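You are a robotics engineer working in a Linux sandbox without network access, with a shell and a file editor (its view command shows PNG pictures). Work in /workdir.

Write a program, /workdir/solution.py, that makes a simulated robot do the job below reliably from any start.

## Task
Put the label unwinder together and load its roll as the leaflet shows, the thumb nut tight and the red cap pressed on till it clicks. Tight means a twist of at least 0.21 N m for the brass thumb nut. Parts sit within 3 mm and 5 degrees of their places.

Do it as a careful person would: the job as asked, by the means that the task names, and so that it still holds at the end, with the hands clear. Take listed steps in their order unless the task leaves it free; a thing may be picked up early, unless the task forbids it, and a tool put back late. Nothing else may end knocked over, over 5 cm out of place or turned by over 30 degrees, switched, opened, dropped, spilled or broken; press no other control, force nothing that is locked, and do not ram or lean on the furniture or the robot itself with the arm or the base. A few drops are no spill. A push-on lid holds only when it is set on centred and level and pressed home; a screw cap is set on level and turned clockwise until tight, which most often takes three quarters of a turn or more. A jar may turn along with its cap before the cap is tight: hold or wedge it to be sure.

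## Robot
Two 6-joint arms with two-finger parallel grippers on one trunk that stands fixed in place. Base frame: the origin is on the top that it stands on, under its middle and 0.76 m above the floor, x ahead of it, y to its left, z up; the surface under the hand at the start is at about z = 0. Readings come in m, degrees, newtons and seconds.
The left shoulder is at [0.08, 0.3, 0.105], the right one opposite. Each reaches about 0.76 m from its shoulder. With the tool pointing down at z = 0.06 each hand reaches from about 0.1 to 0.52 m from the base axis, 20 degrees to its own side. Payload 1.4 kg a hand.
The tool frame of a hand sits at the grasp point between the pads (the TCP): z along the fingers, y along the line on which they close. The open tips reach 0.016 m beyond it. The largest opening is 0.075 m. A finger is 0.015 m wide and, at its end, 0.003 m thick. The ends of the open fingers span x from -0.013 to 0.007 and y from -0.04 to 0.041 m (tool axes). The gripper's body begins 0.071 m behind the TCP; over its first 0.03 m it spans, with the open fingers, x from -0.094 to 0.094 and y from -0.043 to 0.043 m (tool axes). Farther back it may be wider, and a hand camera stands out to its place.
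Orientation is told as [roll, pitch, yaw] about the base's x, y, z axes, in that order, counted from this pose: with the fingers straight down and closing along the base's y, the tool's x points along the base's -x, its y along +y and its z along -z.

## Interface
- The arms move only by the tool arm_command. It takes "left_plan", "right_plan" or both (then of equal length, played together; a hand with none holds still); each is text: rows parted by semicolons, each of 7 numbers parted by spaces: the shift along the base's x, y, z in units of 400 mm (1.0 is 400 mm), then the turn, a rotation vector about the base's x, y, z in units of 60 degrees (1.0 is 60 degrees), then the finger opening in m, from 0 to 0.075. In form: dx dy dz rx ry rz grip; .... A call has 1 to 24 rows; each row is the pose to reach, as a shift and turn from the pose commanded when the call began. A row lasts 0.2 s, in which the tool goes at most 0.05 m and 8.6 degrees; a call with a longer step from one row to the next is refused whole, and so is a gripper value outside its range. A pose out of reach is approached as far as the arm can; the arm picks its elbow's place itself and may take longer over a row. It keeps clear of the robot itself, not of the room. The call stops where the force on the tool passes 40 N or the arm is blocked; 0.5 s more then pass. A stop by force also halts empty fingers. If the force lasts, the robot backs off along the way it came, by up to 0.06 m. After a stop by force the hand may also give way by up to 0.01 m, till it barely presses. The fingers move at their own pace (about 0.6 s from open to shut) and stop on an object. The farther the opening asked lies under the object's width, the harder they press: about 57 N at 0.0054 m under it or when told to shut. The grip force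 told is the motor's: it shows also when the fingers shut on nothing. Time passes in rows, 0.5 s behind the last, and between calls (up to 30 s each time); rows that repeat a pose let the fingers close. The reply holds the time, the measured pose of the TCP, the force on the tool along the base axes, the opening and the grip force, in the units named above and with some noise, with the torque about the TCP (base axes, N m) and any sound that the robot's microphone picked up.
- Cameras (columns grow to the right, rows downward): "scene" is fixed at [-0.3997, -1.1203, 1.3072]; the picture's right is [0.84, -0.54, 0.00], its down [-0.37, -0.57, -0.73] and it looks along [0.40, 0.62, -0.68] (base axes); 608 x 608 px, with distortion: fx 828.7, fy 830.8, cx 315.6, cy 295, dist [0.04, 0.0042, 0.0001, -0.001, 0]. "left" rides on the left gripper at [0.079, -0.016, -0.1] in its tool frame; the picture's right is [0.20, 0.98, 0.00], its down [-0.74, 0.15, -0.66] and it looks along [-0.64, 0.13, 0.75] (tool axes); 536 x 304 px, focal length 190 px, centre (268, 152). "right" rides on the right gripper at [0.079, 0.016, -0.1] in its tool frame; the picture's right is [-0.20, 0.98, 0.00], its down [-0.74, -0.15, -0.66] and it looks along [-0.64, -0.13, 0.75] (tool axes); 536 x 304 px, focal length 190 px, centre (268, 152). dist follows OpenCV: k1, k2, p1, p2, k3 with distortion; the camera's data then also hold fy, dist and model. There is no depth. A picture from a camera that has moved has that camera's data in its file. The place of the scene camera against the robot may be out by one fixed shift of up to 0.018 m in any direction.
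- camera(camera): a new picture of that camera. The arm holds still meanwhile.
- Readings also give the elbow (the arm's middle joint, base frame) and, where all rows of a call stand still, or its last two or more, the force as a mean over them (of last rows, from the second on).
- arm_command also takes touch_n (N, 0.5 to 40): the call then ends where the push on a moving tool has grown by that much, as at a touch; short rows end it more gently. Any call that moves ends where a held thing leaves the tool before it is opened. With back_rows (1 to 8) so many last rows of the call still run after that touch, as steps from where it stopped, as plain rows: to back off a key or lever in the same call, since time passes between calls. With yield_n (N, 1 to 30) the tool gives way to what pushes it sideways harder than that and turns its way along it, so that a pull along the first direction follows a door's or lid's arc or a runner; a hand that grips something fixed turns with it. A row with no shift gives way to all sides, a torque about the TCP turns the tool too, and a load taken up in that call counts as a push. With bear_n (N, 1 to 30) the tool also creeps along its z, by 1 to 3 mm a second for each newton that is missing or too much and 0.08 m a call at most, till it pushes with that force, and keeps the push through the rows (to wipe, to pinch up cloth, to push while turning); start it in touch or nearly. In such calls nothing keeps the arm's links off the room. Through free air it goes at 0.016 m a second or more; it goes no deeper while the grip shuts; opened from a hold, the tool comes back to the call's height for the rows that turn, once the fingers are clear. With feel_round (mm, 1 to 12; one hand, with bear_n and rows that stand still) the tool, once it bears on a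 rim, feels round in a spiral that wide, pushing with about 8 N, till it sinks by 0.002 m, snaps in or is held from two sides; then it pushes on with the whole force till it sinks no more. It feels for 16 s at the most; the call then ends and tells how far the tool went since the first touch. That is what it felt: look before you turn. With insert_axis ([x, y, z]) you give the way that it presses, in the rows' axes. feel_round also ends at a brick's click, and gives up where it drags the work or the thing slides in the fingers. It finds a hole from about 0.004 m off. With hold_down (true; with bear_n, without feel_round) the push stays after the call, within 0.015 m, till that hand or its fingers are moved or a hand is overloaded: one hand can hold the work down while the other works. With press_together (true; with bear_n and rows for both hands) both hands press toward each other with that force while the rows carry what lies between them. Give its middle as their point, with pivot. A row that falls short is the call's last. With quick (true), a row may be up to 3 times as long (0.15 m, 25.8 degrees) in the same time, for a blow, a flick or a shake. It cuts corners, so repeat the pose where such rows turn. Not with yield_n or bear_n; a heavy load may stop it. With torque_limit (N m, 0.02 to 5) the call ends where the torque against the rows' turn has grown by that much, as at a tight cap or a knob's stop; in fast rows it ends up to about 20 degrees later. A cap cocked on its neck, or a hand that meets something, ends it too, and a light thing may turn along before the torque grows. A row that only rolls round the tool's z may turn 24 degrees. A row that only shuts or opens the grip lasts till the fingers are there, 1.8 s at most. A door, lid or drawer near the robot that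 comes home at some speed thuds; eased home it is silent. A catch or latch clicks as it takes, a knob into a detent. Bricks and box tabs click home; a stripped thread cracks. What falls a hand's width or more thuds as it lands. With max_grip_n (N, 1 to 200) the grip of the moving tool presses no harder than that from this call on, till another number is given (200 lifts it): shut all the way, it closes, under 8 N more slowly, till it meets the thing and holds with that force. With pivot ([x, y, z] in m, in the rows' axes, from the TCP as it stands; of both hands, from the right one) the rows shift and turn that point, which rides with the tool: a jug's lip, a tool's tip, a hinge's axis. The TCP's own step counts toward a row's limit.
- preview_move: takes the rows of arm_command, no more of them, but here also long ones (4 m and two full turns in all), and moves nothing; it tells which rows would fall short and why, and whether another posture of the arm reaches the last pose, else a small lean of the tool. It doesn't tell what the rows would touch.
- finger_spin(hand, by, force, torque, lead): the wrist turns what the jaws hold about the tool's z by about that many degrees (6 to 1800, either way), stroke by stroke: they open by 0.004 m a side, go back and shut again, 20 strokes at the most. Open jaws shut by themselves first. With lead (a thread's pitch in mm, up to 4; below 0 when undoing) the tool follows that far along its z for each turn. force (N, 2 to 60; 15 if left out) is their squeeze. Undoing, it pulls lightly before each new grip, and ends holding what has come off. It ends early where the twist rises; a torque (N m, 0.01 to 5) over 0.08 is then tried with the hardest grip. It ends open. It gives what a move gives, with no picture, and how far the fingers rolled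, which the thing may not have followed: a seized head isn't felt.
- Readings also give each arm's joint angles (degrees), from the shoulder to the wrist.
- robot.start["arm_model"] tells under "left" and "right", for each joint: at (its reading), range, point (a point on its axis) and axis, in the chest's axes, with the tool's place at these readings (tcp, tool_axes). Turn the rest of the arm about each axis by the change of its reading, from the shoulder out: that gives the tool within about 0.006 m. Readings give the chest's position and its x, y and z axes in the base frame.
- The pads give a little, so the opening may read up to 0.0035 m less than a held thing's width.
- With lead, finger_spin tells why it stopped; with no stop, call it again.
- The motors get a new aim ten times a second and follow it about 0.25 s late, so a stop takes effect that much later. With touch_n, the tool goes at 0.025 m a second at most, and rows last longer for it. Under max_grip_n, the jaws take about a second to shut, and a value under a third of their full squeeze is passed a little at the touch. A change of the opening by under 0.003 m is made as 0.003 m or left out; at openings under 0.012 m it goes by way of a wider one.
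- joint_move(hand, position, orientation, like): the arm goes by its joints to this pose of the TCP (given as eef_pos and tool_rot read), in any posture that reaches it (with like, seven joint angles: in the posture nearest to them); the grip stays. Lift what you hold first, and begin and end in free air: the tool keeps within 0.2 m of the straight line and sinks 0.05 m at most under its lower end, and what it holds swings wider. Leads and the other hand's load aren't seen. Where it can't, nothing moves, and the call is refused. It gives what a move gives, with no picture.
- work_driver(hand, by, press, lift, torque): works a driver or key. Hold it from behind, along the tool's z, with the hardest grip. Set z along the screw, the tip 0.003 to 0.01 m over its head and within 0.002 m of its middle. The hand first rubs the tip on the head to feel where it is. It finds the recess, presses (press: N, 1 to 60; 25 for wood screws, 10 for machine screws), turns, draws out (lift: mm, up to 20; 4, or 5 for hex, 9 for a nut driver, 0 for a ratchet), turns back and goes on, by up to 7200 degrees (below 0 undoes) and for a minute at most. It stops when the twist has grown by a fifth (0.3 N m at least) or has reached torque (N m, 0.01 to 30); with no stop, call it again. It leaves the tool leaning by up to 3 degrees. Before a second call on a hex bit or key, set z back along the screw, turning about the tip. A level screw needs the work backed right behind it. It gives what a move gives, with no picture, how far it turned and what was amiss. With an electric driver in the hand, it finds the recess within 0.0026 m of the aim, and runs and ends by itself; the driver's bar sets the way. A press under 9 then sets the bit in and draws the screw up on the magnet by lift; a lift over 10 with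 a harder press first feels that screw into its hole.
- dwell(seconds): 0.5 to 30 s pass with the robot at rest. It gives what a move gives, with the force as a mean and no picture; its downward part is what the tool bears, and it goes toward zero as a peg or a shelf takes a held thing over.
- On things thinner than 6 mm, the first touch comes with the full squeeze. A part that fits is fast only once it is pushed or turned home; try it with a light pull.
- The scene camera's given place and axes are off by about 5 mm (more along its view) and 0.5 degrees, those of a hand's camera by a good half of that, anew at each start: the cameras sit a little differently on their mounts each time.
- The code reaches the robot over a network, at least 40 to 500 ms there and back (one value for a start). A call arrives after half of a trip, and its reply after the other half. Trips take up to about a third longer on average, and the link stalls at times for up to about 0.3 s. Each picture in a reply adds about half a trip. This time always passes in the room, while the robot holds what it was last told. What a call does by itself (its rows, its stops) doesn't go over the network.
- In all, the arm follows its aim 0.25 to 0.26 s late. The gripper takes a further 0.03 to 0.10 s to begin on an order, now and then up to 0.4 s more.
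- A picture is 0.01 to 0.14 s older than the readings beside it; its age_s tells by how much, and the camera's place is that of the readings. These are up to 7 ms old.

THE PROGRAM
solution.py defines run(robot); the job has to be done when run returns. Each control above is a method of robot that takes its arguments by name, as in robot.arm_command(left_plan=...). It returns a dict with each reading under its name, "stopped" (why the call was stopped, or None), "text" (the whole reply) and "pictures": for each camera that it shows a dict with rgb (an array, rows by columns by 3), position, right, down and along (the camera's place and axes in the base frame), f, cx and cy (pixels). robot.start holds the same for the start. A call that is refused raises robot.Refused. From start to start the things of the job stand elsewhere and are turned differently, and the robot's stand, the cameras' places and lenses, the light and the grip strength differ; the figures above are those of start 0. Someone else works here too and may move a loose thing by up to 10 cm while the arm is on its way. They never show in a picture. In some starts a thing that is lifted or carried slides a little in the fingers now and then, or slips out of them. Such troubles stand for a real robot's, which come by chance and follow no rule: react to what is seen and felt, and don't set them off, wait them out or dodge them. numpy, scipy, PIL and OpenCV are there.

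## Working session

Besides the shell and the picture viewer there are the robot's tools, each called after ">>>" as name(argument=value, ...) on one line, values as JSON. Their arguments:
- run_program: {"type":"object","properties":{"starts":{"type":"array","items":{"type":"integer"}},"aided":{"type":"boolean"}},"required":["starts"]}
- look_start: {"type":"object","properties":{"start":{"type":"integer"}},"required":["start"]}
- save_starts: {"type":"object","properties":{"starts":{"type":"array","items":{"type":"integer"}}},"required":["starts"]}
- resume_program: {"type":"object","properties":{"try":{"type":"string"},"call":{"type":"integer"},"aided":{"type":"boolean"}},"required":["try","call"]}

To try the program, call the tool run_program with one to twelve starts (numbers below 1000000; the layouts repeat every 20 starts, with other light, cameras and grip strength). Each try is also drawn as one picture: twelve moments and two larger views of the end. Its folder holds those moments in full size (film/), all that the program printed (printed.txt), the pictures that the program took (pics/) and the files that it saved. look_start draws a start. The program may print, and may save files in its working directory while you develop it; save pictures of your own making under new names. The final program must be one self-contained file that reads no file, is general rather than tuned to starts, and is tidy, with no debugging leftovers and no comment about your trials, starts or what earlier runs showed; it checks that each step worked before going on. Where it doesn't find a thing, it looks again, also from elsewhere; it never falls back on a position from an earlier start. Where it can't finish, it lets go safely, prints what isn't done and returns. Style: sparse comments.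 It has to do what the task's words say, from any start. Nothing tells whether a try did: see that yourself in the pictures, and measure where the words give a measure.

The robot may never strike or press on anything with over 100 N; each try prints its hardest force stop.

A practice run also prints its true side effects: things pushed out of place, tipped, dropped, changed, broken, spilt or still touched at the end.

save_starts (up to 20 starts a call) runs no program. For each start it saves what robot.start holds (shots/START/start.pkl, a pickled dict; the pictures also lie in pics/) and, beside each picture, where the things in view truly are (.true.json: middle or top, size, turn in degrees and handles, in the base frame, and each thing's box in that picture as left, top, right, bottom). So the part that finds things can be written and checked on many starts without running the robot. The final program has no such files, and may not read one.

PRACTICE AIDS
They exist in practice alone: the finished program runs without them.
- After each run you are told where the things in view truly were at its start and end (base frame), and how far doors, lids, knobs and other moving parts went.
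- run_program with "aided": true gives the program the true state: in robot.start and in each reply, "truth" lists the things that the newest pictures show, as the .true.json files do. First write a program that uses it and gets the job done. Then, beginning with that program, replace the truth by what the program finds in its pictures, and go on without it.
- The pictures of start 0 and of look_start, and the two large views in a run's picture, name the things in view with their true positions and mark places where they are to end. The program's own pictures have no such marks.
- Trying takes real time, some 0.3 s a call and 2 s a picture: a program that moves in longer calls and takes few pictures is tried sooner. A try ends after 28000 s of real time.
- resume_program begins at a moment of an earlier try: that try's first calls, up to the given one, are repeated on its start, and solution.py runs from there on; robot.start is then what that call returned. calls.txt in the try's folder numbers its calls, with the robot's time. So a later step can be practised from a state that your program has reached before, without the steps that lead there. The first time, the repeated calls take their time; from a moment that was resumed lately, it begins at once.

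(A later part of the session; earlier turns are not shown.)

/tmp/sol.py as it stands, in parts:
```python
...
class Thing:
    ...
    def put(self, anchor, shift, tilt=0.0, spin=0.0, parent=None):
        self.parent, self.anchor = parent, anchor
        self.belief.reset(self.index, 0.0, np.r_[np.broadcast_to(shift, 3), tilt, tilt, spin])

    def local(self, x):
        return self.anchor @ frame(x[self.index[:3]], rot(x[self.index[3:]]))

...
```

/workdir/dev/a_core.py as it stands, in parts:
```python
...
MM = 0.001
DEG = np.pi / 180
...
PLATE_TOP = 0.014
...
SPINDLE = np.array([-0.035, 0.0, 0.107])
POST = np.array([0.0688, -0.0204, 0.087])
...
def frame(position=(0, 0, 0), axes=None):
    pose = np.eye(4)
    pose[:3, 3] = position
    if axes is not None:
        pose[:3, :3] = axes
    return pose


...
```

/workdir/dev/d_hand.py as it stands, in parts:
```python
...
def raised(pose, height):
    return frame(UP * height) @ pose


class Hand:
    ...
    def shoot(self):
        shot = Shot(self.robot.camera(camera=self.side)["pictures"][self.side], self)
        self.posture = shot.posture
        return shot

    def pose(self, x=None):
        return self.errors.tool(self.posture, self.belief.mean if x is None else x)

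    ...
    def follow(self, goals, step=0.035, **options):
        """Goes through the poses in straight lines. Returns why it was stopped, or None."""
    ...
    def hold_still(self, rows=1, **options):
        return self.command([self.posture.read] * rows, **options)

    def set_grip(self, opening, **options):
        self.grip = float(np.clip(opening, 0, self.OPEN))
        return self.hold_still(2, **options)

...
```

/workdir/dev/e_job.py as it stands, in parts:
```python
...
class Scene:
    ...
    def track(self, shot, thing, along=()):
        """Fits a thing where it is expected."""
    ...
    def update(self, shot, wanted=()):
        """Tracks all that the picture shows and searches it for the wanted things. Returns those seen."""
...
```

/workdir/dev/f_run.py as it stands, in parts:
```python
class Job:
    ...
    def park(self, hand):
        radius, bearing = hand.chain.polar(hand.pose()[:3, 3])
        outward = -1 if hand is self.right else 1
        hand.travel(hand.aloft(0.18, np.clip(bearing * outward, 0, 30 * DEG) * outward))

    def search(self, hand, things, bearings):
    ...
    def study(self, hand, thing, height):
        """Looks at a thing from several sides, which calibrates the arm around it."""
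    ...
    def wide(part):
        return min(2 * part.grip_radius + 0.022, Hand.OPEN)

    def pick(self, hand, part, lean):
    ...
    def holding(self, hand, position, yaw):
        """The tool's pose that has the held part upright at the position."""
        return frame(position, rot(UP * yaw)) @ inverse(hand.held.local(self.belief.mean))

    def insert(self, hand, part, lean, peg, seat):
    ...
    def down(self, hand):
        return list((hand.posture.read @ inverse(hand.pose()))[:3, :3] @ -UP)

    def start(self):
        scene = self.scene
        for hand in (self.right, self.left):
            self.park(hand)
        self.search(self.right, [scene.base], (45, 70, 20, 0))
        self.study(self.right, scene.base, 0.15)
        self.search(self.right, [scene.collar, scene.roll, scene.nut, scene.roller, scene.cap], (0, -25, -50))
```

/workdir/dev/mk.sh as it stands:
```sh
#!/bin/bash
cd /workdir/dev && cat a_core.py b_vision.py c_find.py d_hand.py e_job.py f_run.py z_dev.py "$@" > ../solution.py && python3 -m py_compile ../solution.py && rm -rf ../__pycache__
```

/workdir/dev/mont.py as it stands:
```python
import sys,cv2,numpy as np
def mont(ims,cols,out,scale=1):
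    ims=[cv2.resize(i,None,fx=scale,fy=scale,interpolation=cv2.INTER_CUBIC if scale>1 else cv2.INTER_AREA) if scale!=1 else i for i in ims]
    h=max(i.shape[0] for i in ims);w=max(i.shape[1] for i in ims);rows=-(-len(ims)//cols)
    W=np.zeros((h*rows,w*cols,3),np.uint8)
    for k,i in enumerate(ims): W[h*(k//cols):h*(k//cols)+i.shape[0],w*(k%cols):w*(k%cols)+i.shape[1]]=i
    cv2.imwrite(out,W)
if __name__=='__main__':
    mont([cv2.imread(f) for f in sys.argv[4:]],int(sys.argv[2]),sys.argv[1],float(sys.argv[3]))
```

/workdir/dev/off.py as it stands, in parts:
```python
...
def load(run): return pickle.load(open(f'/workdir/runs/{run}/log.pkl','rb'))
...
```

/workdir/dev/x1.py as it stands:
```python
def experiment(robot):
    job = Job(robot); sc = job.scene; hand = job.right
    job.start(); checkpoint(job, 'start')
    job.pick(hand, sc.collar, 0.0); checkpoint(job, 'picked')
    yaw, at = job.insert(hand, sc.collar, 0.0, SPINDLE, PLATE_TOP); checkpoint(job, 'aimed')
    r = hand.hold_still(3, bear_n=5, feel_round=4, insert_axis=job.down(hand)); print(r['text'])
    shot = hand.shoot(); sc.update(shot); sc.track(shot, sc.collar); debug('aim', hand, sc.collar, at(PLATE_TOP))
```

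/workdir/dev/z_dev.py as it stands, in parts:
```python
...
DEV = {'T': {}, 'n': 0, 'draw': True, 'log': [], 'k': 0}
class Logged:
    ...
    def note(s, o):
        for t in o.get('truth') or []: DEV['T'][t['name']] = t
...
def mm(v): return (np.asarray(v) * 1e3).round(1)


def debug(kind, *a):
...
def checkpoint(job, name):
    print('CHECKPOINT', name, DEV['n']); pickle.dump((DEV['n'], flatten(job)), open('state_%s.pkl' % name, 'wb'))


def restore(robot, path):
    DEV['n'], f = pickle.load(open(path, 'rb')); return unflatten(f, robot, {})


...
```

View /tmp/m.png

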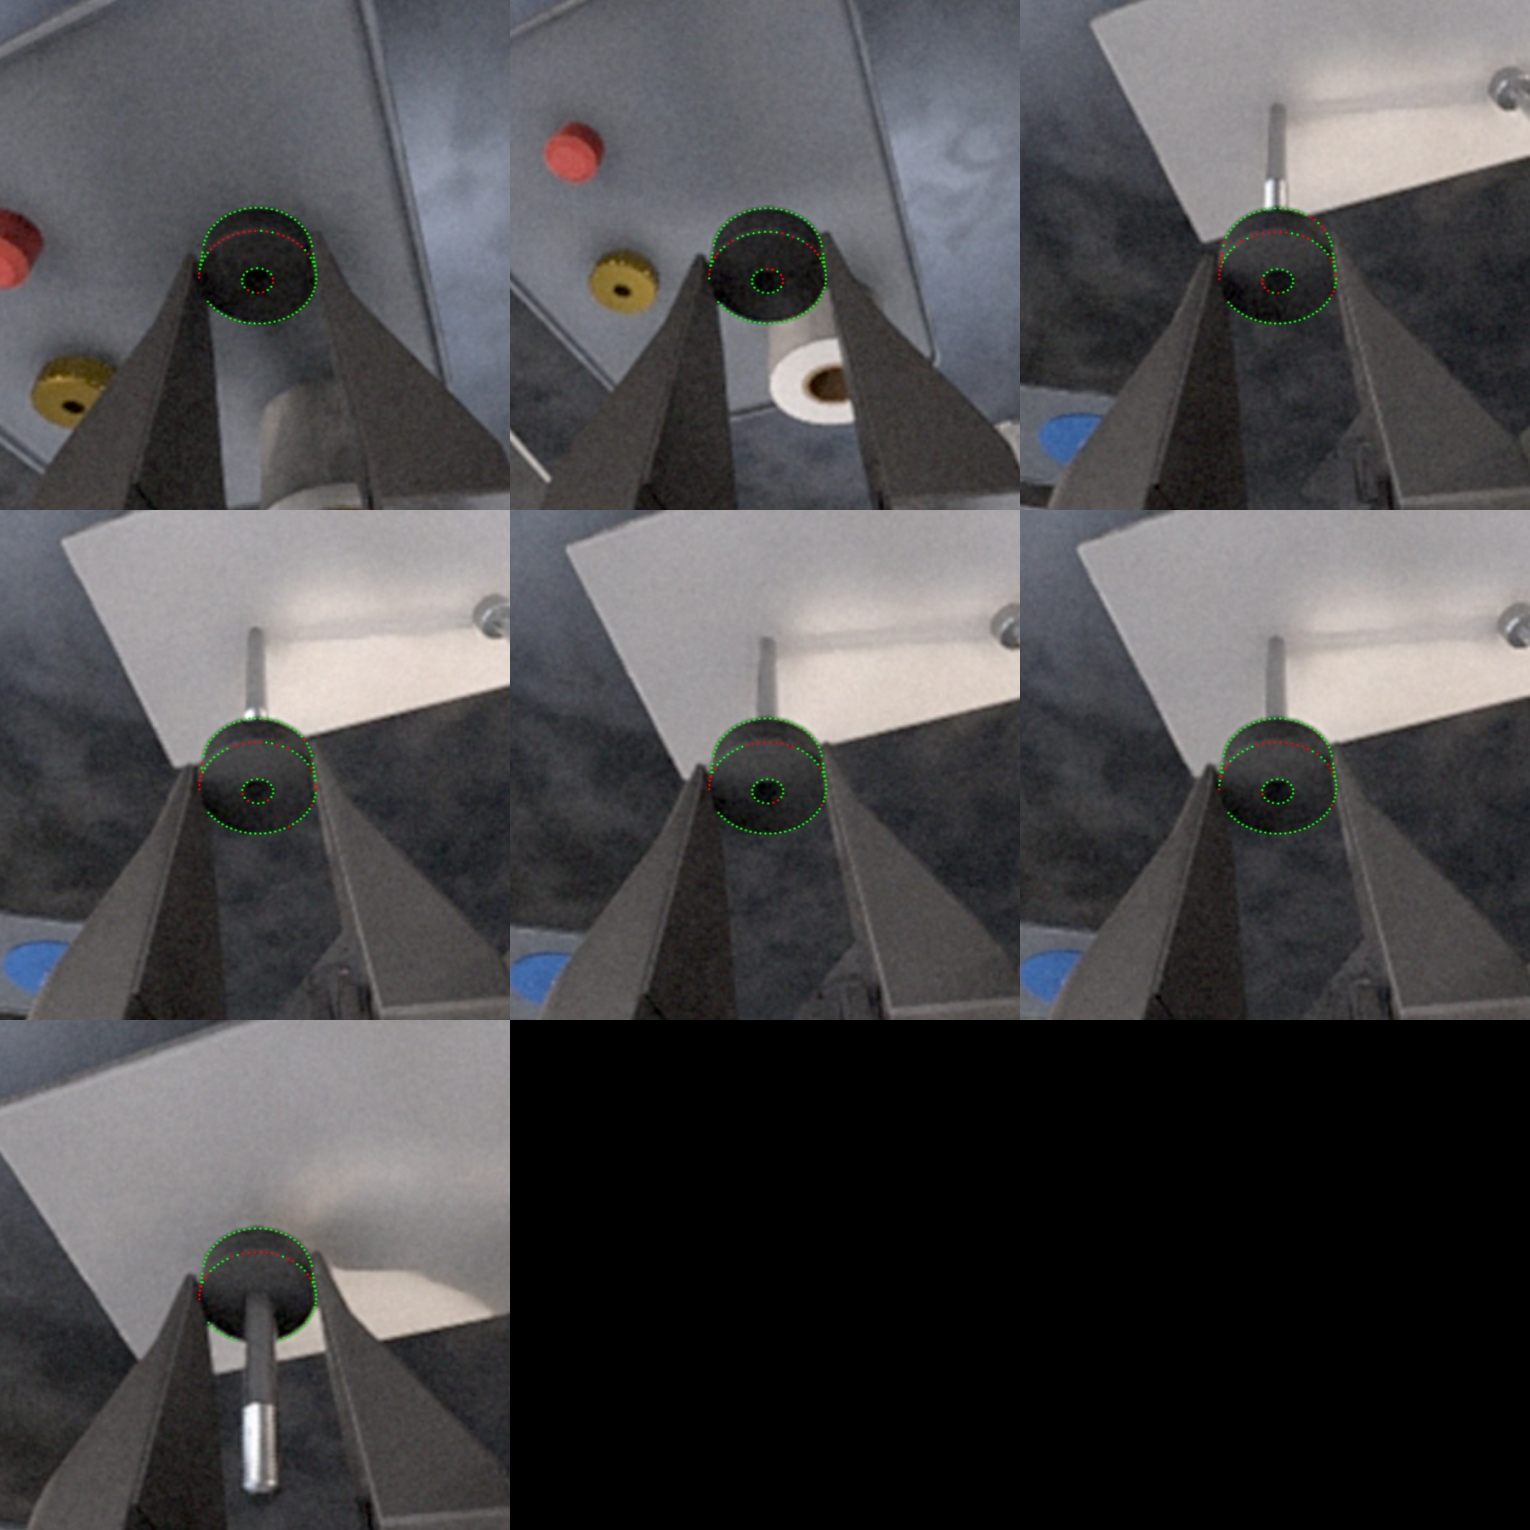

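```bash
cd /workdir/dev && cat > x2.py <<'E'


def lower(job, hand, part, at, seat):
    sc = job.scene
    height = lambda: part.pose()[2, 3]
    feel = {}
    for _ in range(5):
        before = height()
        hand.hold_still(2, bear_n=4, insert_axis=job.down(hand), **feel)
        shot = hand.shoot(); sc.update(shot); sc.track(shot, part); debug('aim', hand, part, at(seat))
        if height() < seat + (0.012 if part is sc.collar else 0.003): break
        feel = {} if before - height() > 0.07 else {'feel_round': 4}


def mount(job, hand, part, lean, peg, seat):
    sc = job.scene
    job.pick(hand, part, lean)
    yaw, at = job.insert(hand, part, lean, peg, seat); checkpoint(job, part.name.split()[-1] + '_aimed')
    lower(job, hand, part, at, seat)
    hand.set_grip(job.wide(part)); hand.hold_still(2); hand.held = None
    part.put(frame(np.r_[peg[:2], seat]), [.4 * MM, .4 * MM, 3 * MM], parent=sc.base)
    shot = hand.shoot(); sc.update(shot); sc.track(shot, part)
    hand.follow([raised(hand.pose(), 0.135 - hand.pose()[2, 3])])
    shot = hand.shoot(); sc.update(shot); sc.track(shot, part)
    print('seat', part.name, mm(part.local(job.belief.mean)[:3, 3] - np.r_[peg[:2], 0]))


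def experiment(robot):
    job = Job(robot); sc = job.scene; R, L = job.right, job.left
    job.start()
    mount(job, R, sc.collar, 5 * DEG, SPINDLE, PLATE_TOP); job.park(R)
    job.search(L, [sc.blue, sc.orange], (0, -30, 25, -55)); job.study(L, sc.blue, .11); job.study(L, sc.base, .15)
    mount(job, L, sc.blue, 10 * DEG, SPINDLE, .026); job.park(L)
    mount(job, R, sc.roll, 10 * DEG, SPINDLE, .029); job.park(R)
    mount(job, L, sc.orange, 10 * DEG, SPINDLE, .071); job.park(L)
    checkpoint(job, 'stack')
    mount(job, R, sc.roller, 5 * DEG, POST, .026)
    checkpoint(job, 'roller')
    job.pick(R, sc.cap, 0 * DEG)
    job.insert(R, sc.cap, 0 * DEG, POST, .08); checkpoint(job, 'cap_aimed')
E
./mk.sh x2.py
```

```text
(no output)
```

>>> run_program(starts=[1], aided=true)

```text
start 1: the program ran to its end; ended at 326 s after 212 calls; force stops 0; side effects: unwinder cap is still touched; picture: runs/008_start1/film.png
truly, at the start (base frame, m): unwinder base middle [0.215, -0.009, 0.053], turned -145.0 degrees; brake collar middle [0.288, -0.288, 0.01], turned -77.0 degrees; blue hub flange middle [0.31, 0.357, 0.017], turned -84.0 degrees; blank label roll middle [0.376, -0.272, 0.025], turned -77.0 degrees; orange top flange middle [0.437, 0.369, 0.013], turned -84.0 degrees; guide roller middle [0.401, -0.354, 0.029], turned -77.0 degrees; brass thumb nut middle [0.33, -0.36, 0.012], turned -77.0 degrees; red post cap middle [0.27, -0.359, 0.012], turned -77.0 degrees; flange tray middle [0.374, 0.363, 0.005], turned -84.0 degrees; unwinder parts tray middle [0.332, -0.324, 0.01], turned -77.0 degrees; status card middle [0.438, -0.535, 0.033], turned -90.0 degrees; done sign stand middle [0.499, -0.535, 0.026], turned -90.0 degrees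; in-progress sign stand middle [0.299, -0.535, 0.026], turned -90.0 degrees; left end divider middle [0.495, 0.544, 0.045], turned -91.0 degrees; status card middle [0.652, 0.429, 0.033], turned -91.0 degrees; status card middle [0.238, -0.535, 0.033], turned -90.0 degrees
truly, at the end (base frame, m): unwinder base middle [0.215, -0.01, 0.053], turned -145.0 degrees; blue hub flange middle [0.244, 0.011, 0.039], turned -160.0 degrees; blank label roll middle [0.244, 0.012, 0.05], turned -21.0 degrees; orange top flange middle [0.244, 0.01, 0.079], turned -153.0 degrees; guide roller middle [0.148, -0.032, 0.051], turned 4.0 degrees; brass thumb nut middle [0.33, -0.36, 0.012], turned -77.0 degrees; red post cap middle [0.145, -0.034, 0.101], turned 13.0 degrees; flange tray middle [0.374, 0.363, 0.005], turned -84.0 degrees; unwinder parts tray middle [0.332, -0.324, 0.01], turned -78.0 degrees; left end divider middle [0.495, 0.544, 0.045], turned -91.0 degrees; label unwinder leaflet middle [0.574, 0.041, 0.133], turned -88.0 degrees
32, 0.051]
seat guide roller [-0.3 -0.3 26.4]
CHECKPOINT roller 192
#194 track thumb nut OK sup 0.79 sh 0.62 su 1.4 re 2.5 [ 322.4 -360.1    5. ] true [0.33, -0.361, 0.012]
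#194 track red cap OK sup 0.85 sh 1.00 su 1.9 re 2.5 [ 262.8 -359.2    2.2] true [0.27, -0.359, 0.012]
#196 track thumb nut OK sup 0.73 sh 0.57 su 1.3 re 2.5 [ 322.4 -360.     5. ] true [0.33, -0.361, 0.012]
#196 track red cap OK sup 0.79 sh 1.00 su 0.9 re 2.5 [ 262.8 -359.2    2.1] true [0.27, -0.359, 0.012]
#198 track thumb nut OK sup 0.67 sh 0.57 su 2.1 re 2.5 [ 322.4 -360.     5. ] true [0.33, -0.361, 0.012]
#198 track red cap OK sup 0.74 sh 1.00 su 0.4 re 2.5 [ 262.7 -359.2    2. ] true [0.27, -0.359, 0.012]
#198 grasp miss (tool) [ 0.1  0.1 -0.1] [ 0.   0.1 -0.1] F [-0.7  0.9  1.3]
#199 arm_command {'max_grip_n': 30} t 311.4 F [-0.7, -0.5, -0.2] M [0.02, 0.0, 0.01] op 0.0172 28.1 STOP None ["right joints allow a turn about the tool's z of: [130.0, -120.0]"]
#201 track red cap FAIL sup 0.58 sh 0.86 su 2.3 re 6.2 [ 263.6 -360.5    0.3] true [0.27, -0.36, 0.012]
#201 held red cap [-2.1  0.  17. ] dx [0. 0. 0.] [0. 0. 0.] op 0.0172 27.7 F [-0.9 -0.2 -0.1]
#204 track red cap OK sup 0.61 sh 0.85 su 2.3 re 6.2 [ 264.3 -360.6   61.5] true [0.27, -0.36, 0.073]
#204 held red cap [-3.4 -1.1 18.6] dx [ 1.3 -1.1 -1.6] [ 0.2 -0.4  0. ] op 0.0172 27.0 F [ 0.5 -0.4 -0.4]
#206 track base OK sup 0.97 sh 0.59 su 0.6 re 2.5 [207.1  -7.4   0. ] true [0.215, -0.01, 0.053]
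#206 track red cap OK sup 0.68 sh 0.85 su 1.5 re 2.5 [140.1 -30.7 108. ] true [0.147, -0.034, 0.121]
#206 aim red cap [ 0.9  0.1 21. ] tilt [-0.3 -0.4] F [-1.4 -2.5 -2. ] op 0.0172
#208 track base OK sup 0.98 sh 0.59 su 0.8 re 2.5 [207.1  -7.4   0. ] true [0.215, -0.01, 0.053]
#208 track red cap OK sup 0.71 sh 0.83 su 1.5 re 2.5 [140.6 -30.3  97.2] true [0.147, -0.034, 0.11]
#208 aim red cap [ 1.3  0.5 10.2] tilt [-0.6 -0.3] F [0.4 3.3 1.8] op 0.0172
#210 track base OK sup 0.98 sh 0.60 su 1.6 re 2.5 [207.1  -7.4   0. ] true [0.215, -0.01, 0.053]
#210 track red cap OK sup 0.76 sh 0.83 su 1.5 re 2.5 [140.  -31.8  90.8] true [0.147, -0.036, 0.104]
#210 aim red cap [ 0.8 -1.   3.8] tilt [-0.7  0.5] F [0.2 0.3 0.2] op 0.0172
#212 track base OK sup 0.99 sh 0.58 su 4.5 re 2.5 [207.1  -7.4   0. ] true [0.215, -0.01, 0.053]
#212 track red cap OK sup 0.73 sh 0.83 su 0.5 re 2.5 [138.2 -30.1  87.7] true [0.145, -0.034, 0.101]
#212 aim red cap [-1.1  0.7  0.7] tilt [ 0.1 -0. ] F [-0.5  1.4  1. ] op 0.0172
CHECKPOINT cap_aimed 212
cpu 13.933920355
```

```bash
cd /workdir/runs/008_start1 && grep -E "aim|seat|held|grasp|arm_command|FAIL|CHECK" printed.txt | sed 's/\["[a-z]* joints allow[^"]*"\]//' | cut -c1-190
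```

```text
#18 track thumb nut FAIL sup 0.55 sh 0.75 su 3.0 re 2.5 [ 324.4 -360.6    5.1] true [0.33, -0.36, 0.012]
#22 grasp miss (tool) [ 0.7 -0.2  0.9] [-0.   0.4  0. ] F [-2.3 -0.7 -0.3]
#23 arm_command {'max_grip_n': 30} t 33.8 F [-0.4, -0.8, 0.0] M [-0.05, -0.01, 0.04] op 0.0325 25.4 STOP None 
#25 held brake collar [-1.9 -0.8 18.8] dx [ 0.9 -0.8 -0.7] [-0.2  0.4  0. ] op 0.0325 25.8 F [ 0.2 -0.6  0.1]
#28 held brake collar [-2.2 -0.9 19.1] dx [ 1.3 -0.9 -1. ] [-0.3  0.5  0. ] op 0.0325 26.5 F [ 0.3 -0.8 -0.2]
#30 aim brake collar [ 3.1 -1.2 23.1] tilt [-0.4 -0.8] F [-1.  -3.6 -2.4] op 0.032
#32 aim brake collar [-1.1  1.1  9.7] tilt [0.4 0.1] F [0.  0.6 1. ] op 0.032
#34 aim brake collar [-1.3 -0.1  1.1] tilt [0.4 0.7] F [3.4 3.9 1.4] op 0.032
#36 aim brake collar [-0.2  1.   2.3] tilt [0.2 0.3] F [0.8 1.2 0.3] op 0.032
CHECKPOINT collar_aimed 36
#37 arm_command {'bear_n': 4, 'insert_axis': [0.001, 0.04, -0.999]} t 48.5 F [0.3, 1.2, 0.5] M [-0.02, 0.01, 0.02] op 0.032 26.1 STOP None 
#38 aim brake collar [-0.5  0.2 90.3] tilt [0.3 0.7] F [0.3 1.2 0.5] op 0.032
#39 arm_command {'bear_n': 4, 'insert_axis': [0.001, 0.04, -0.999], 'feel_round': 4} t 61.6 F [-0.6, -0.4, -0.3] M [-0.03, 0.02, -0.01] op 0.032 26.4 STOP None 
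#40 aim brake collar [-0.3 -0.1 15.3] tilt [-0.   0.1] F [-0.6 -0.4 -0.3] op 0.032
#41 arm_command {'bear_n': 4, 'insert_axis': [0.002, 0.041, -0.999]} t 63.2 F [0.2, -0.9, 0.9] M [0.01, -0.02, 0.0] op 0.032 25.7 STOP None 
#42 aim brake collar [-0.3  0.1 10.2] tilt [0.  0.3] F [ 0.2 -0.9  0.9] op 0.032
seat brake collar [ 0.5 -0.2 14.9]
#50 track base FAIL sup 0.49 sh 0.31 su 1.4 re 14.0 [206.5  -3.7   0. ] true [0.215, -0.009, 0.053]
#76 grasp miss (tool) [-0.4  0.6 -0.9] [-0.2 -0.   0.1] F [0.3 0.2 0.9]
#77 arm_command {'max_grip_n': 30} t 116.8 F [0.5, 1.0, 0.7] M [0.0, 0.01, -0.02] op 0.0234 26.3 STOP None 
#79 held blue hub flange [ 1.7 -0.4 21.5] dx [-0.4 -0.4 -0. ] [-0.1  0.1  0. ] op 0.0234 25.8 F [0.  0.3 0.5]
#82 held blue hub flange [ 1.7 -0.3 21.5] dx [-0.5 -0.3  0. ] [-0.1  0.2  0. ] op 0.0231 27.9 F [ 0.4 -0.3  0. ]
#84 aim blue hub flange [ 2.9  1.8 22.1] tilt [-0.4  0.5] F [-2.1  3.9 -1.3] op 0.0229
#86 aim blue hub flange [-0.  -0.4 10.2] tilt [-0.1  0.1] F [-0.9  1.5 -1.3] op 0.0229
#88 aim blue hub flange [-0.6 -0.1  3.6] tilt [ 0.2 -0.2] F [ 0.7  1.3 -0.3] op 0.0229
#90 aim blue hub flange [-0.3 -0.2  3. ] tilt [ 0.1 -0.2] F [ 1.2 -0.8  0.9] op 0.0229
CHECKPOINT flange_aimed 90
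#91 arm_command {'bear_n': 4, 'insert_axis': [-0.011, -0.061, -0.998]} t 132.2 F [0.1, 0.1, 0.9] M [-0.01, 0.0, -0.02] op 0.0229 26.0 STOP None 
#92 aim blue hub flange [-0.3 -0.5 79.5] tilt [ 0.2 -0.2] F [0.1 0.1 0.9] op 0.0229
#93 arm_command {'bear_n': 4, 'insert_axis': [-0.011, -0.061, -0.998], 'feel_round': 4} t 145.4 F [0.2, 0.7, 2.5] M [-0.01, 0.01, -0.01] op 0.0229 26.1 STOP None 
#94 aim blue hub flange [-0.4  0.   1.1] tilt [ 0.5 -1. ] F [0.2 0.7 2.5] op 0.0229
seat blue hub flange [ 0.6  0.2 26.5]
#106 grasp miss (tool) [ 0.4  0.3 -0.6] [-0.   0.3 -0.1] F [ 1.1 -0.3  0.2]
#107 arm_command {'max_grip_n': 30} t 162.8 F [-0.3, 0.0, 0.9] M [0.0, -0.05, -0.02] op 0.0569 27.1 STOP None 
#109 held label roll [ 2.9 -0.6 36.8] dx [ 0.4 -0.6  0.3] [ 0.3 -0.4  0. ] op 0.0569 27.5 F [-0.1  0.1 -0.3]
#112 held label roll [ 2.9 -0.6 36.7] dx [ 0.4 -0.6  0.3] [ 0.2 -0.4  0. ] op 0.0569 27.2 F [-2.7 -0.3 -2.1]
#114 aim label roll [ 1.6  0.2 25. ] tilt [-0.3 -1.1] F [-2.2 -2.8 -3.1] op 0.0569
#116 aim label roll [-0.3 -0.1  8.5] tilt [0.1 0. ] F [-0.7 -0.3 -0.6] op 0.0569
#118 aim label roll [-0.3  0.2  3.6] tilt [ 0.1 -0. ] F [0.  0.5 0.1] op 0.0569
#120 aim label roll [-0.   0.7  3.6] tilt [ 0.1 -0.1] F [ 0.6 -0.3 -0.8] op 0.0569
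CHECKPOINT roll_aimed 120
#121 arm_command {'bear_n': 4, 'insert_axis': [0.002, 0.038, -0.999]} t 177.7 F [1.3, 1.1, 0.7] M [-0.05, 0.04, 0.03] op 0.0569 27.6 STOP None 
#122 aim label roll [-0.   0.9 75. ] tilt [ 0.2 -0. ] F [1.3 1.1 0.7] op 0.0569
#123 arm_command {'bear_n': 4, 'insert_axis': [0.001, 0.038, -0.999], 'feel_round': 4} t 200.3 F [-0.6, -0.7, 0.3] M [0.02, 0.03, 0.01] op 0.0569 27.6 STOP None ["right joints allow a turn a
#124 aim label roll [-0.2  0.4  1.7] tilt [-0.1 -0.3] F [-0.6 -0.7  0.3] op 0.0569
seat label roll [-0.1 -0.5 30.3]
#137 grasp miss (tool) [-1.3 -0.4 -1.4] [-0.  -0.1 -0.1] F [-0.8 -0.1 -0.8]
#138 arm_command {'max_grip_n': 30} t 218.6 F [-0.2, 1.2, 0.2] M [-0.02, 0.05, 0.02] op 0.0309 27.1 STOP None 
#140 held orange top flange [ 1.  -0.3 20.3] dx [-0.  -0.3  0.1] [-0.  -0.1  0. ] op 0.0309 26.8 F [-0.7 -0.8 -0.5]
#144 held orange top flange [ 1.  -0.3 20.3] dx [-0.1 -0.3  0.1] [-0.1 -0.1  0. ] op 0.0309 27.6 F [-0.4 -0.5 -0.5]
#146 aim orange top flange [ 1.3  1.4 18.8] tilt [0.1 0. ] F [-1.9  1.4 -1.4] op 0.0309
#148 aim orange top flange [-0.1 -0.6  9.3] tilt [ 0.1 -0. ] F [ 0.9 -2.   0.8] op 0.0309
#150 aim orange top flange [-0.1 -0.3  3.7] tilt [ 0.1 -0.1] F [ 1.6 -0.1  1.3] op 0.0309
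#152 aim orange top flange [-0.1 -0.1  2.8] tilt [ 0.2 -0.1] F [ 0.8 -1.2  0.2] op 0.0309
CHECKPOINT flange_aimed 152
#153 arm_command {'bear_n': 4, 'insert_axis': [-0.009, -0.062, -0.998]} t 234.8 F [1.6, -1.5, 1.7] M [0.01, 0.04, -0.03] op 0.0309 27.7 STOP None 
#154 aim orange top flange [-0.1 -0.2 33.5] tilt [ 0.2 -0.2] F [ 1.6 -1.5  1.7] op 0.0309
#155 arm_command {'bear_n': 4, 'insert_axis': [-0.009, -0.062, -0.998], 'feel_round': 4} t 254.8 F [-0.3, 1.4, 4.2] M [0.14, 0.11, 0.01] op 0.0309 26.4 STOP None ["left joints allow a turn a
#156 aim orange top flange [-0.2  0.   1.7] tilt [-1.9 -0.3] F [-0.3  1.4  4.2] op 0.0309
seat orange top flange [ 0.1  0.  72.2]
CHECKPOINT stack 162
#168 grasp miss (tool) [ 0.3  0.4 -0.3] [-0.  -0.   0.1] F [ 0.8 -0.2  0.3]
#169 arm_command {'max_grip_n': 30} t 271.9 F [-0.4, 0.4, 0.3] M [0.04, -0.01, -0.04] op 0.0205 25.7 STOP None 
#171 held guide roller [-0.1 -0.8 45.4] dx [ 0.7 -0.8 -0.8] [0.4 1.1 0. ] op 0.0205 25.7 F [0.1 0.5 0.3]
#175 held guide roller [-0.3 -0.8 45.9] dx [ 0.9 -0.8 -1.2] [0.6 1.5 0. ] op 0.0205 26.7 F [-1.5  0.3 -1.6]
#177 aim guide roller [-0.3  0.1 21.1] tilt [ 0.1 -0.3] F [ 0.4 -3.1 -2.3] op 0.0205
#179 aim guide roller [-0.1  0.   9.2] tilt [ 0.  -0.1] F [-0.2  0.9  0.4] op 0.0205
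#181 aim guide roller [ 0.1 -0.5  4.7] tilt [0.  0.2] F [0.8 1.5 1.3] op 0.0205
#183 aim guide roller [-0.3 -0.2  2.9] tilt [0.  0.2] F [-0.6 -0.7 -0.5] op 0.0205
CHECKPOINT roller_aimed 183
#184 arm_command {'bear_n': 4, 'insert_axis': [-0.007, 0.046, -0.999]} t 287.5 F [0.8, 0.4, -0.3] M [0.02, 0.03, 0.0] op 0.0205 26.3 STOP None 
#185 aim guide roller [ 0.3  0.5 59.3] tilt [0.1 0.2] F [ 0.8  0.4 -0.3] op 0.0205
#186 arm_command {'bear_n': 4, 'insert_axis': [-0.006, 0.046, -0.999], 'feel_round': 4} t 294.5 F [-0.3, -0.5, -0.7] M [-0.03, 0.05, 0.0] op 0.0205 26.7 STOP stopped in row 2 (right hand): i
#187 aim guide roller [ 1.   1.5 -1.6] tilt [0.  0.9] F [-0.3 -0.5 -0.7] op 0.0205
seat guide roller [-0.3 -0.3 26.4]
CHECKPOINT roller 192
#198 grasp miss (tool) [ 0.1  0.1 -0.1] [ 0.   0.1 -0.1] F [-0.7  0.9  1.3]
#199 arm_command {'max_grip_n': 30} t 311.4 F [-0.7, -0.5, -0.2] M [0.02, 0.0, 0.01] op 0.0172 28.1 STOP None 
#201 track red cap FAIL sup 0.58 sh 0.86 su 2.3 re 6.2 [ 263.6 -360.5    0.3] true [0.27, -0.36, 0.012]
#201 held red cap [-2.1  0.  17. ] dx [0. 0. 0.] [0. 0. 0.] op 0.0172 27.7 F [-0.9 -0.2 -0.1]
#204 held red cap [-3.4 -1.1 18.6] dx [ 1.3 -1.1 -1.6] [ 0.2 -0.4  0. ] op 0.0172 27.0 F [ 0.5 -0.4 -0.4]
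#206 aim red cap [ 0.9  0.1 21. ] tilt [-0.3 -0.4] F [-1.4 -2.5 -2. ] op 0.0172
#208 aim red cap [ 1.3  0.5 10.2] tilt [-0.6 -0.3] F [0.4 3.3 1.8] op 0.0172
#210 aim red cap [ 0.8 -1.   3.8] tilt [-0.7  0.5] F [0.2 0.3 0.2] op 0.0172
#212 aim red cap [-1.1  0.7  0.7] tilt [ 0.1 -0. ] F [-0.5  1.4  1. ] op 0.0172
CHECKPOINT cap_aimed 212
```

View /workdir/runs/008_start1/film.png

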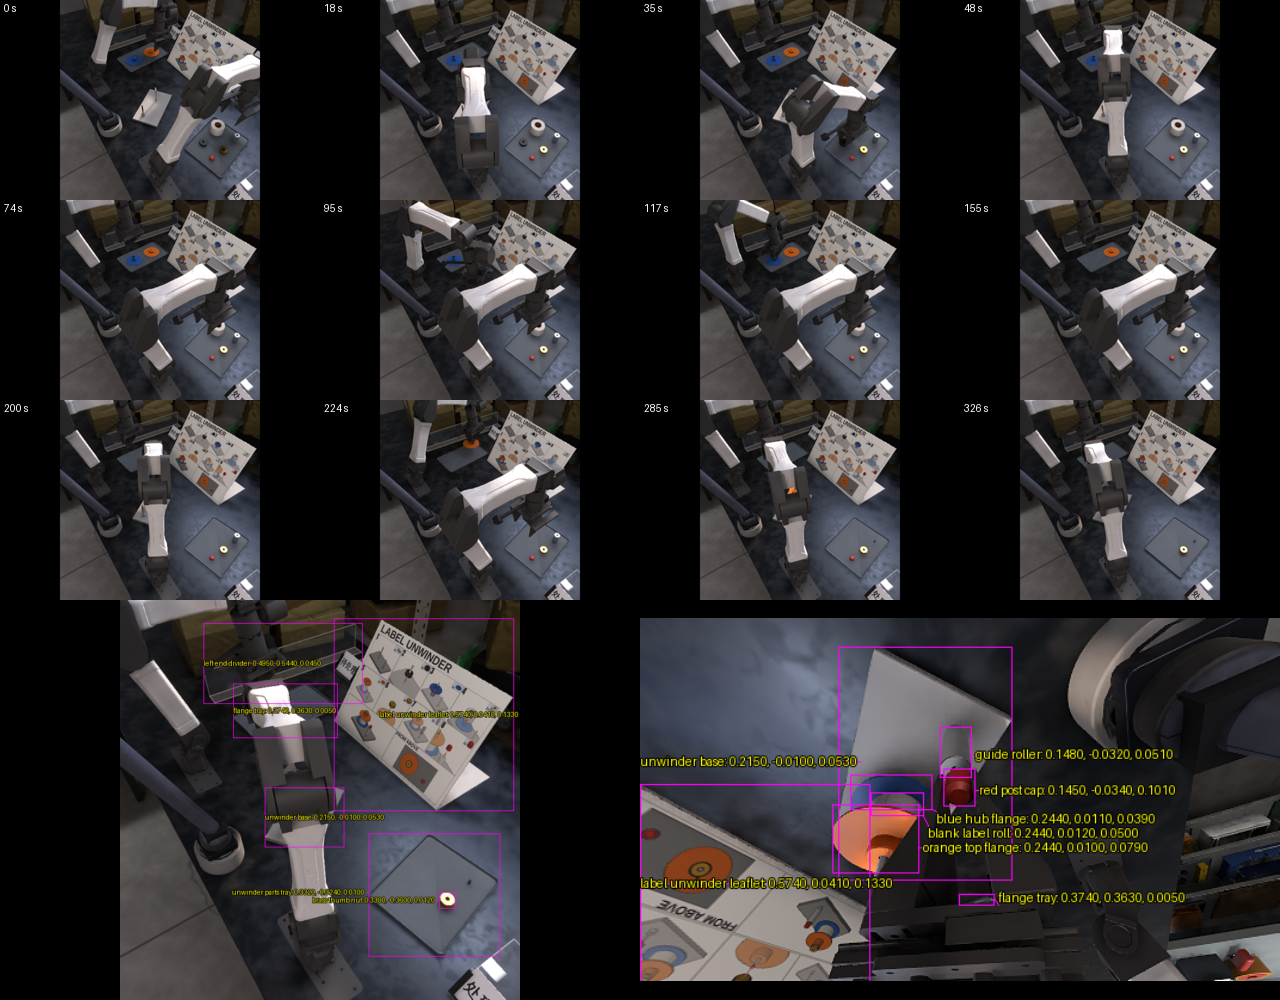

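```bash
cd /workdir/runs/008_start1 && grep "#186" printed.txt | cut -c150-600; python3 - <<'E'
import cv2,glob,sys
sys.path.insert(0,'/workdir/dev')
from mont import mont
def g(n,box): 
    f=glob.glob('fit_%03d_*'%n); f=[x for x in f if 'base' not in x][0]; im=cv2.imread(f); return cv2.resize(im[box[1]:box[1]+box[2],box[0]:box[0]+box[2]],(520,520),interpolation=cv2.INTER_CUBIC)
mont([g(204,(690,260,220)),g(212,(690,260,220)),g(175,(650,160,360)),g(90,(560,130,500)),g(152,(560,130,500)),g(120,(560,100,500))],3,'/tmp/m.png')
E
python3 - <<'E'
import json
for t in json.load(open('/workdir/shots/1/pics/000_scene.true.json'))['things']: print(t['name'],t.get('size'),t.get('centre'),t.get('foot_top_z'))
E
```

```text
6.7 STOP stopped in row 2 (right hand): it sank and bears again, or is held from two sides; the commanded pose is now the measured one ["right joints allow a turn about the tool's z of: [120.0, -120.0]", 'the right tool went since the first touch: [0.0001, 0.0007, -0.0274]', 'stopped in row 2 (right hand): it sank and bears again, or is held from two sides; the commanded pose is now the measured one']
unwinder base [0.2, 0.12, 0.107] [0.215, -0.009, 0.053] [0.0, 0.107]
brake collar [0.034, 0.032, 0.012] [0.288, -0.288, 0.01] [0.004, 0.016]
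blue hub flange [0.096, 0.096, 0.026] [0.31, 0.357, 0.017] [0.004, 0.03]
blank label roll [0.058, 0.058, 0.042] [0.376, -0.272, 0.025] [0.004, 0.046]
orange top flange [0.096, 0.096, 0.017] [0.437, 0.369, 0.013] [0.004, 0.021]
guide roller [0.022, 0.021, 0.05] [0.401, -0.354, 0.029] [0.004, 0.054]
brass thumb nut [0.029, 0.029, 0.016] [0.33, -0.36, 0.012] [0.004, 0.02]
red post cap [0.018, 0.018, 0.016] [0.27, -0.359, 0.012] [0.004, 0.02]
flange tray [0.16, 0.28, 0.009] [0.374, 0.363, 0.005] [0.0, 0.009]
unwinder parts tray [0.18, 0.22, 0.019] [0.332, -0.324, 0.01] [0.0, 0.019]
status card [0.09, 0.068, 0.001] [0.438, -0.535, 0.033] [0.006, 0.06]
done sign stand [0.104, 0.176, 0.052] [0.499, -0.535, 0.026] [0.0, 0.053]
in-progress sign stand [0.104, 0.176, 0.052] [0.299, -0.535, 0.026] [0.0, 0.053]
left end divider [0.045, 0.56, 0.09] [0.495, 0.544, 0.045] [0.0, 0.09]
status card [0.09, 0.068, 0.001] [0.652, 0.429, 0.033] [0.006, 0.06]
status card [0.09, 0.068, 0.001] [0.238, -0.535, 0.033] [0.006, 0.06]
```

View /tmp/m.png

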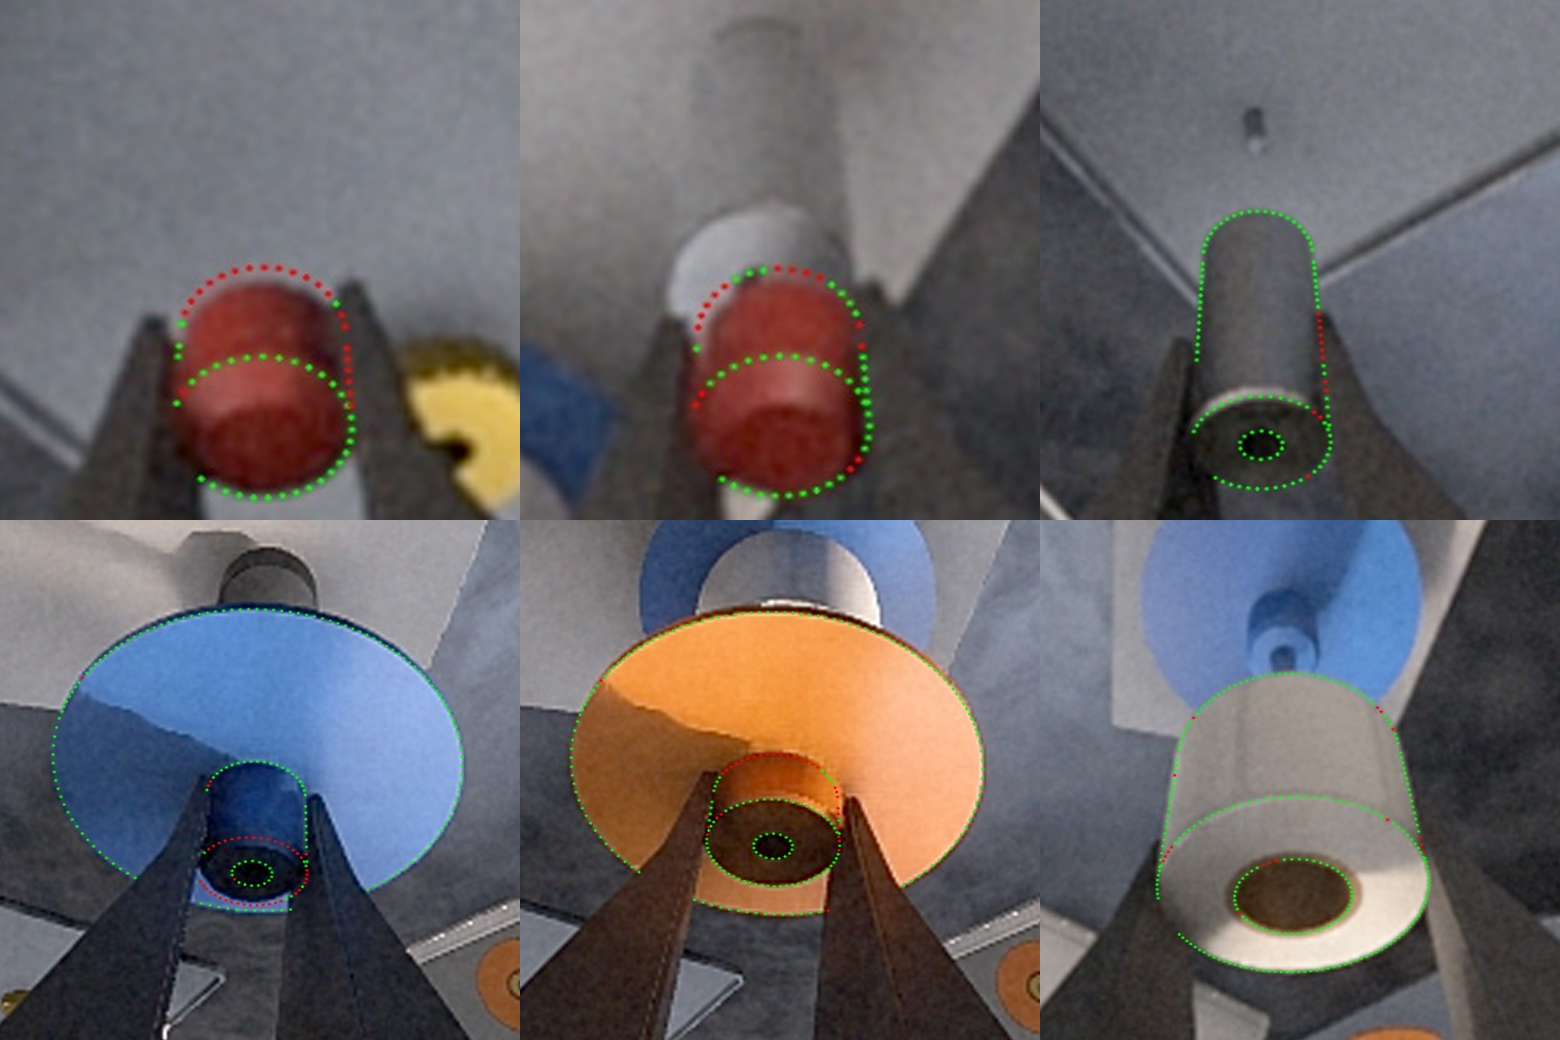

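```bash
cd /workdir/dev && sed -i "s/extra = \[l for l in o\['text'\].split('\\\\n') if l.strip() and not l.startswith(('left_', 'right_', 't:', 'chest'))\]/extra = [l for l in o['text'].split('\\\\n') if l.strip() and not l.startswith(('left_', 'right_', 't:', 'chest', 'left joints', 'right joints', 'stopped in'))]/" z_dev.py && grep -n "extra = " z_dev.py && cat > x3.py <<'E'


def experiment(robot):
    job = restore(robot, '/workdir/runs/008_start1/state_stack.pkl'); sc = job.scene; R, L = job.right, job.left
    nut = sc.nut
    job.pick(R, nut, 0.0)
    yaw, at = job.insert(R, nut, 0.0, SPINDLE, .09); checkpoint(job, 'nut_aimed')
    def see():
        shot = R.shoot(); sc.update(shot); sc.track(shot, nut); debug('aim', R, nut, at(.107)); print('   tcp', mm(R.pose()[:3, 3]), (R.angles / DEG).round(0), DEV['T']['brass thumb nut'])
    z = nut.pose()[2, 3]
    print(R.follow([job.holding(R, at(.09), yaw)], step=.003, touch_n=4)); see()
    checkpoint(job, 'nut_touch')
    R.hold_still(2, bear_n=4, feel_round=3, insert_axis=job.down(R)); see()
    checkpoint(job, 'nut_felt')
    for k in range(3):
        r = R.note(robot.finger_spin(hand='right', by=360, force=20, torque=0.3, lead=1.25)); R.grip = R.opening; see()
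E
./mk.sh x3.py
```

```text
22:                extra = [l for l in o['text'].split('\n') if l.strip() and not l.startswith(('left_', 'right_', 't:', 'chest', 'left joints', 'right joints', 'stopped in'))]
```

>>> resume_program(try="008_start1", call=162, aided=true)

```text
start 1: the program ran to its end; ended at 499 s after 30 calls; force stops 0; side effects: none; picture: runs/009_start1/film.png
truly, at the start (base frame, m): unwinder base middle [0.215, -0.009, 0.053], turned -145.0 degrees; brake collar middle [0.288, -0.288, 0.01], turned -77.0 degrees; blue hub flange middle [0.31, 0.357, 0.017], turned -84.0 degrees; blank label roll middle [0.376, -0.272, 0.025], turned -77.0 degrees; orange top flange middle [0.437, 0.369, 0.013], turned -84.0 degrees; guide roller middle [0.401, -0.354, 0.029], turned -77.0 degrees; brass thumb nut middle [0.33, -0.36, 0.012], turned -77.0 degrees; red post cap middle [0.27, -0.359, 0.012], turned -77.0 degrees; flange tray middle [0.374, 0.363, 0.005], turned -84.0 degrees; unwinder parts tray middle [0.332, -0.324, 0.01], turned -77.0 degrees; status card middle [0.438, -0.535, 0.033], turned -90.0 degrees; done sign stand middle [0.499, -0.535, 0.026], turned -90.0 degrees; in-progress sign stand middle [0.299, -0.535, 0.026], turned -90.0 degrees; left end divider middle [0.495, 0.544, 0.045], turned -91.0 degrees; status card middle [0.652, 0.429, 0.033], turned -91.0 degrees; status card middle [0.238, -0.535, 0.033], turned -90.0 degrees
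truly, at the end (base frame, m): unwinder base middle [0.215, -0.009, 0.053], turned -145.0 degrees; blue hub flange middle [0.244, 0.011, 0.039], turned -161.0 degrees; orange top flange middle [0.244, 0.011, 0.079], turned -77.0 degrees; guide roller middle [0.401, -0.354, 0.029], turned -77.0 degrees; brass thumb nut middle [0.244, 0.011, 0.103], turned -101.0 degrees; red post cap middle [0.27, -0.359, 0.012], turned -77.0 degrees; flange tray middle [0.374, 0.363, 0.005], turned -84.0 degrees; label unwinder leaflet middle [0.574, 0.041, 0.133], turned -88.0 degrees; unwinder parts tray middle [0.332, -0.324, 0.01], turned -77.0 degrees; left end divider middle [0.495, 0.544, 0.045], turned -91.0 degrees
.053]
#186 track thumb nut OK sup 0.62 sh 0.96 su 0.6 re 2.5 [237.3  13.5 103.1] true [0.246, 0.007, 0.114]
#186 aim thumb nut [ 1.2  0.1 -3.9] tilt [-1.2 -0.8] F [0.8 0.  5.4] op 0.0281
   tcp [239.1   8.  122.6] [ 65.  23.  76.  79.  89. -57.] {'name': 'brass thumb nut', 'centre': [0.246, 0.007, 0.114], 'size': [0.029, 0.029, 0.016], 'yaw': 57.0, 'tilt': 1, 'foot_top_z': [0.106, 0.123]}
CHECKPOINT nut_felt 186
#187 finger_spin {'hand': 'right', 'by': 360, 'force': 20, 'torque': 0.3, 'lead': 1.25} t 369.9 F [-0.7, -0.5, -0.2] M [-0.03, 0.0, 0.0] op 0.0749 0.0 STOP None ['fingers rolled: 240.0', 'strokes: 4']
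#188 track base OK sup 0.99 sh 0.68 su 1.2 re 2.5 [207.7  -6.9   0. ] true [0.215, -0.009, 0.053]
#188 track thumb nut FAIL sup 0.18 sh 0.58 su 0.4 re 2.5 [240.8   7.6  79.3] true [0.244, 0.011, 0.103]
#188 aim thumb nut [  4.7  -5.8 -27.7] tilt [ 3.  -0.9] F [-0.7 -0.5 -0.2] op 0.0749
   tcp [238.4  12.1  99. ] [52. 17. 90. 72. 87. 98.] {'name': 'brass thumb nut', 'centre': [0.244, 0.011, 0.103], 'size': [0.029, 0.029, 0.016], 'yaw': -101.0, 'tilt': 0, 'foot_top_z': [0.095, 0.111]}
#189 finger_spin {'hand': 'right', 'by': 360, 'force': 20, 'torque': 0.3, 'lead': 1.25} t 436.1 F [1.0, -0.1, -0.5] M [0.0, -0.01, 0.01] op 0.0749 0.0 STOP None ['fingers rolled: 128.0', 'strokes: 3']
#190 track base OK sup 0.99 sh 0.68 su 1.6 re 2.5 [207.7  -6.9   0. ] true [0.215, -0.009, 0.053]
#190 track thumb nut FAIL sup 0.23 sh 0.58 su 0.3 re 2.5 [240.9   8.9  77.4] true [0.244, 0.011, 0.103]
#190 aim thumb nut [  4.8  -4.6 -29.6] tilt [ 2.8 -1.3] F [ 1.  -0.1 -0.5] op 0.0749
   tcp [238.5  13.1  97.1] [52. 17. 90. 71. 87. 97.] {'name': 'brass thumb nut', 'centre': [0.244, 0.011, 0.103], 'size': [0.029, 0.029, 0.016], 'yaw': -101.0, 'tilt': 0, 'foot_top_z': [0.095, 0.111]}
#191 finger_spin {'hand': 'right', 'by': 360, 'force': 20, 'torque': 0.3, 'lead': 1.25} t 498.9 F [-0.4, 0.3, -0.5] M [-0.02, -0.01, 0.03] op 0.0746 0.0 STOP None ['fingers rolled: 77.0', 'strokes: 2']
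#192 track base OK sup 0.98 sh 0.68 su 1.8 re 2.5 [207.7  -6.9   0. ] true [0.215, -0.009, 0.053]
#192 track thumb nut FAIL sup 0.19 sh 0.59 su 0.3 re 2.5 [242.1   8.5  75.4] true [0.244, 0.011, 0.103]
#192 aim thumb nut [  5.9  -5.  -31.5] tilt [ 3.2 -1.2] F [-0.4  0.3 -0.5] op 0.0746
   tcp [239.6  12.7  95.2] [52. 18. 90. 71. 87. 96.] {'name': 'brass thumb nut', 'centre': [0.244, 0.011, 0.103], 'size': [0.029, 0.029, 0.016], 'yaw': -101.0, 'tilt': 0, 'foot_top_z': [0.095, 0.111]}
cpu 2.608374336
```

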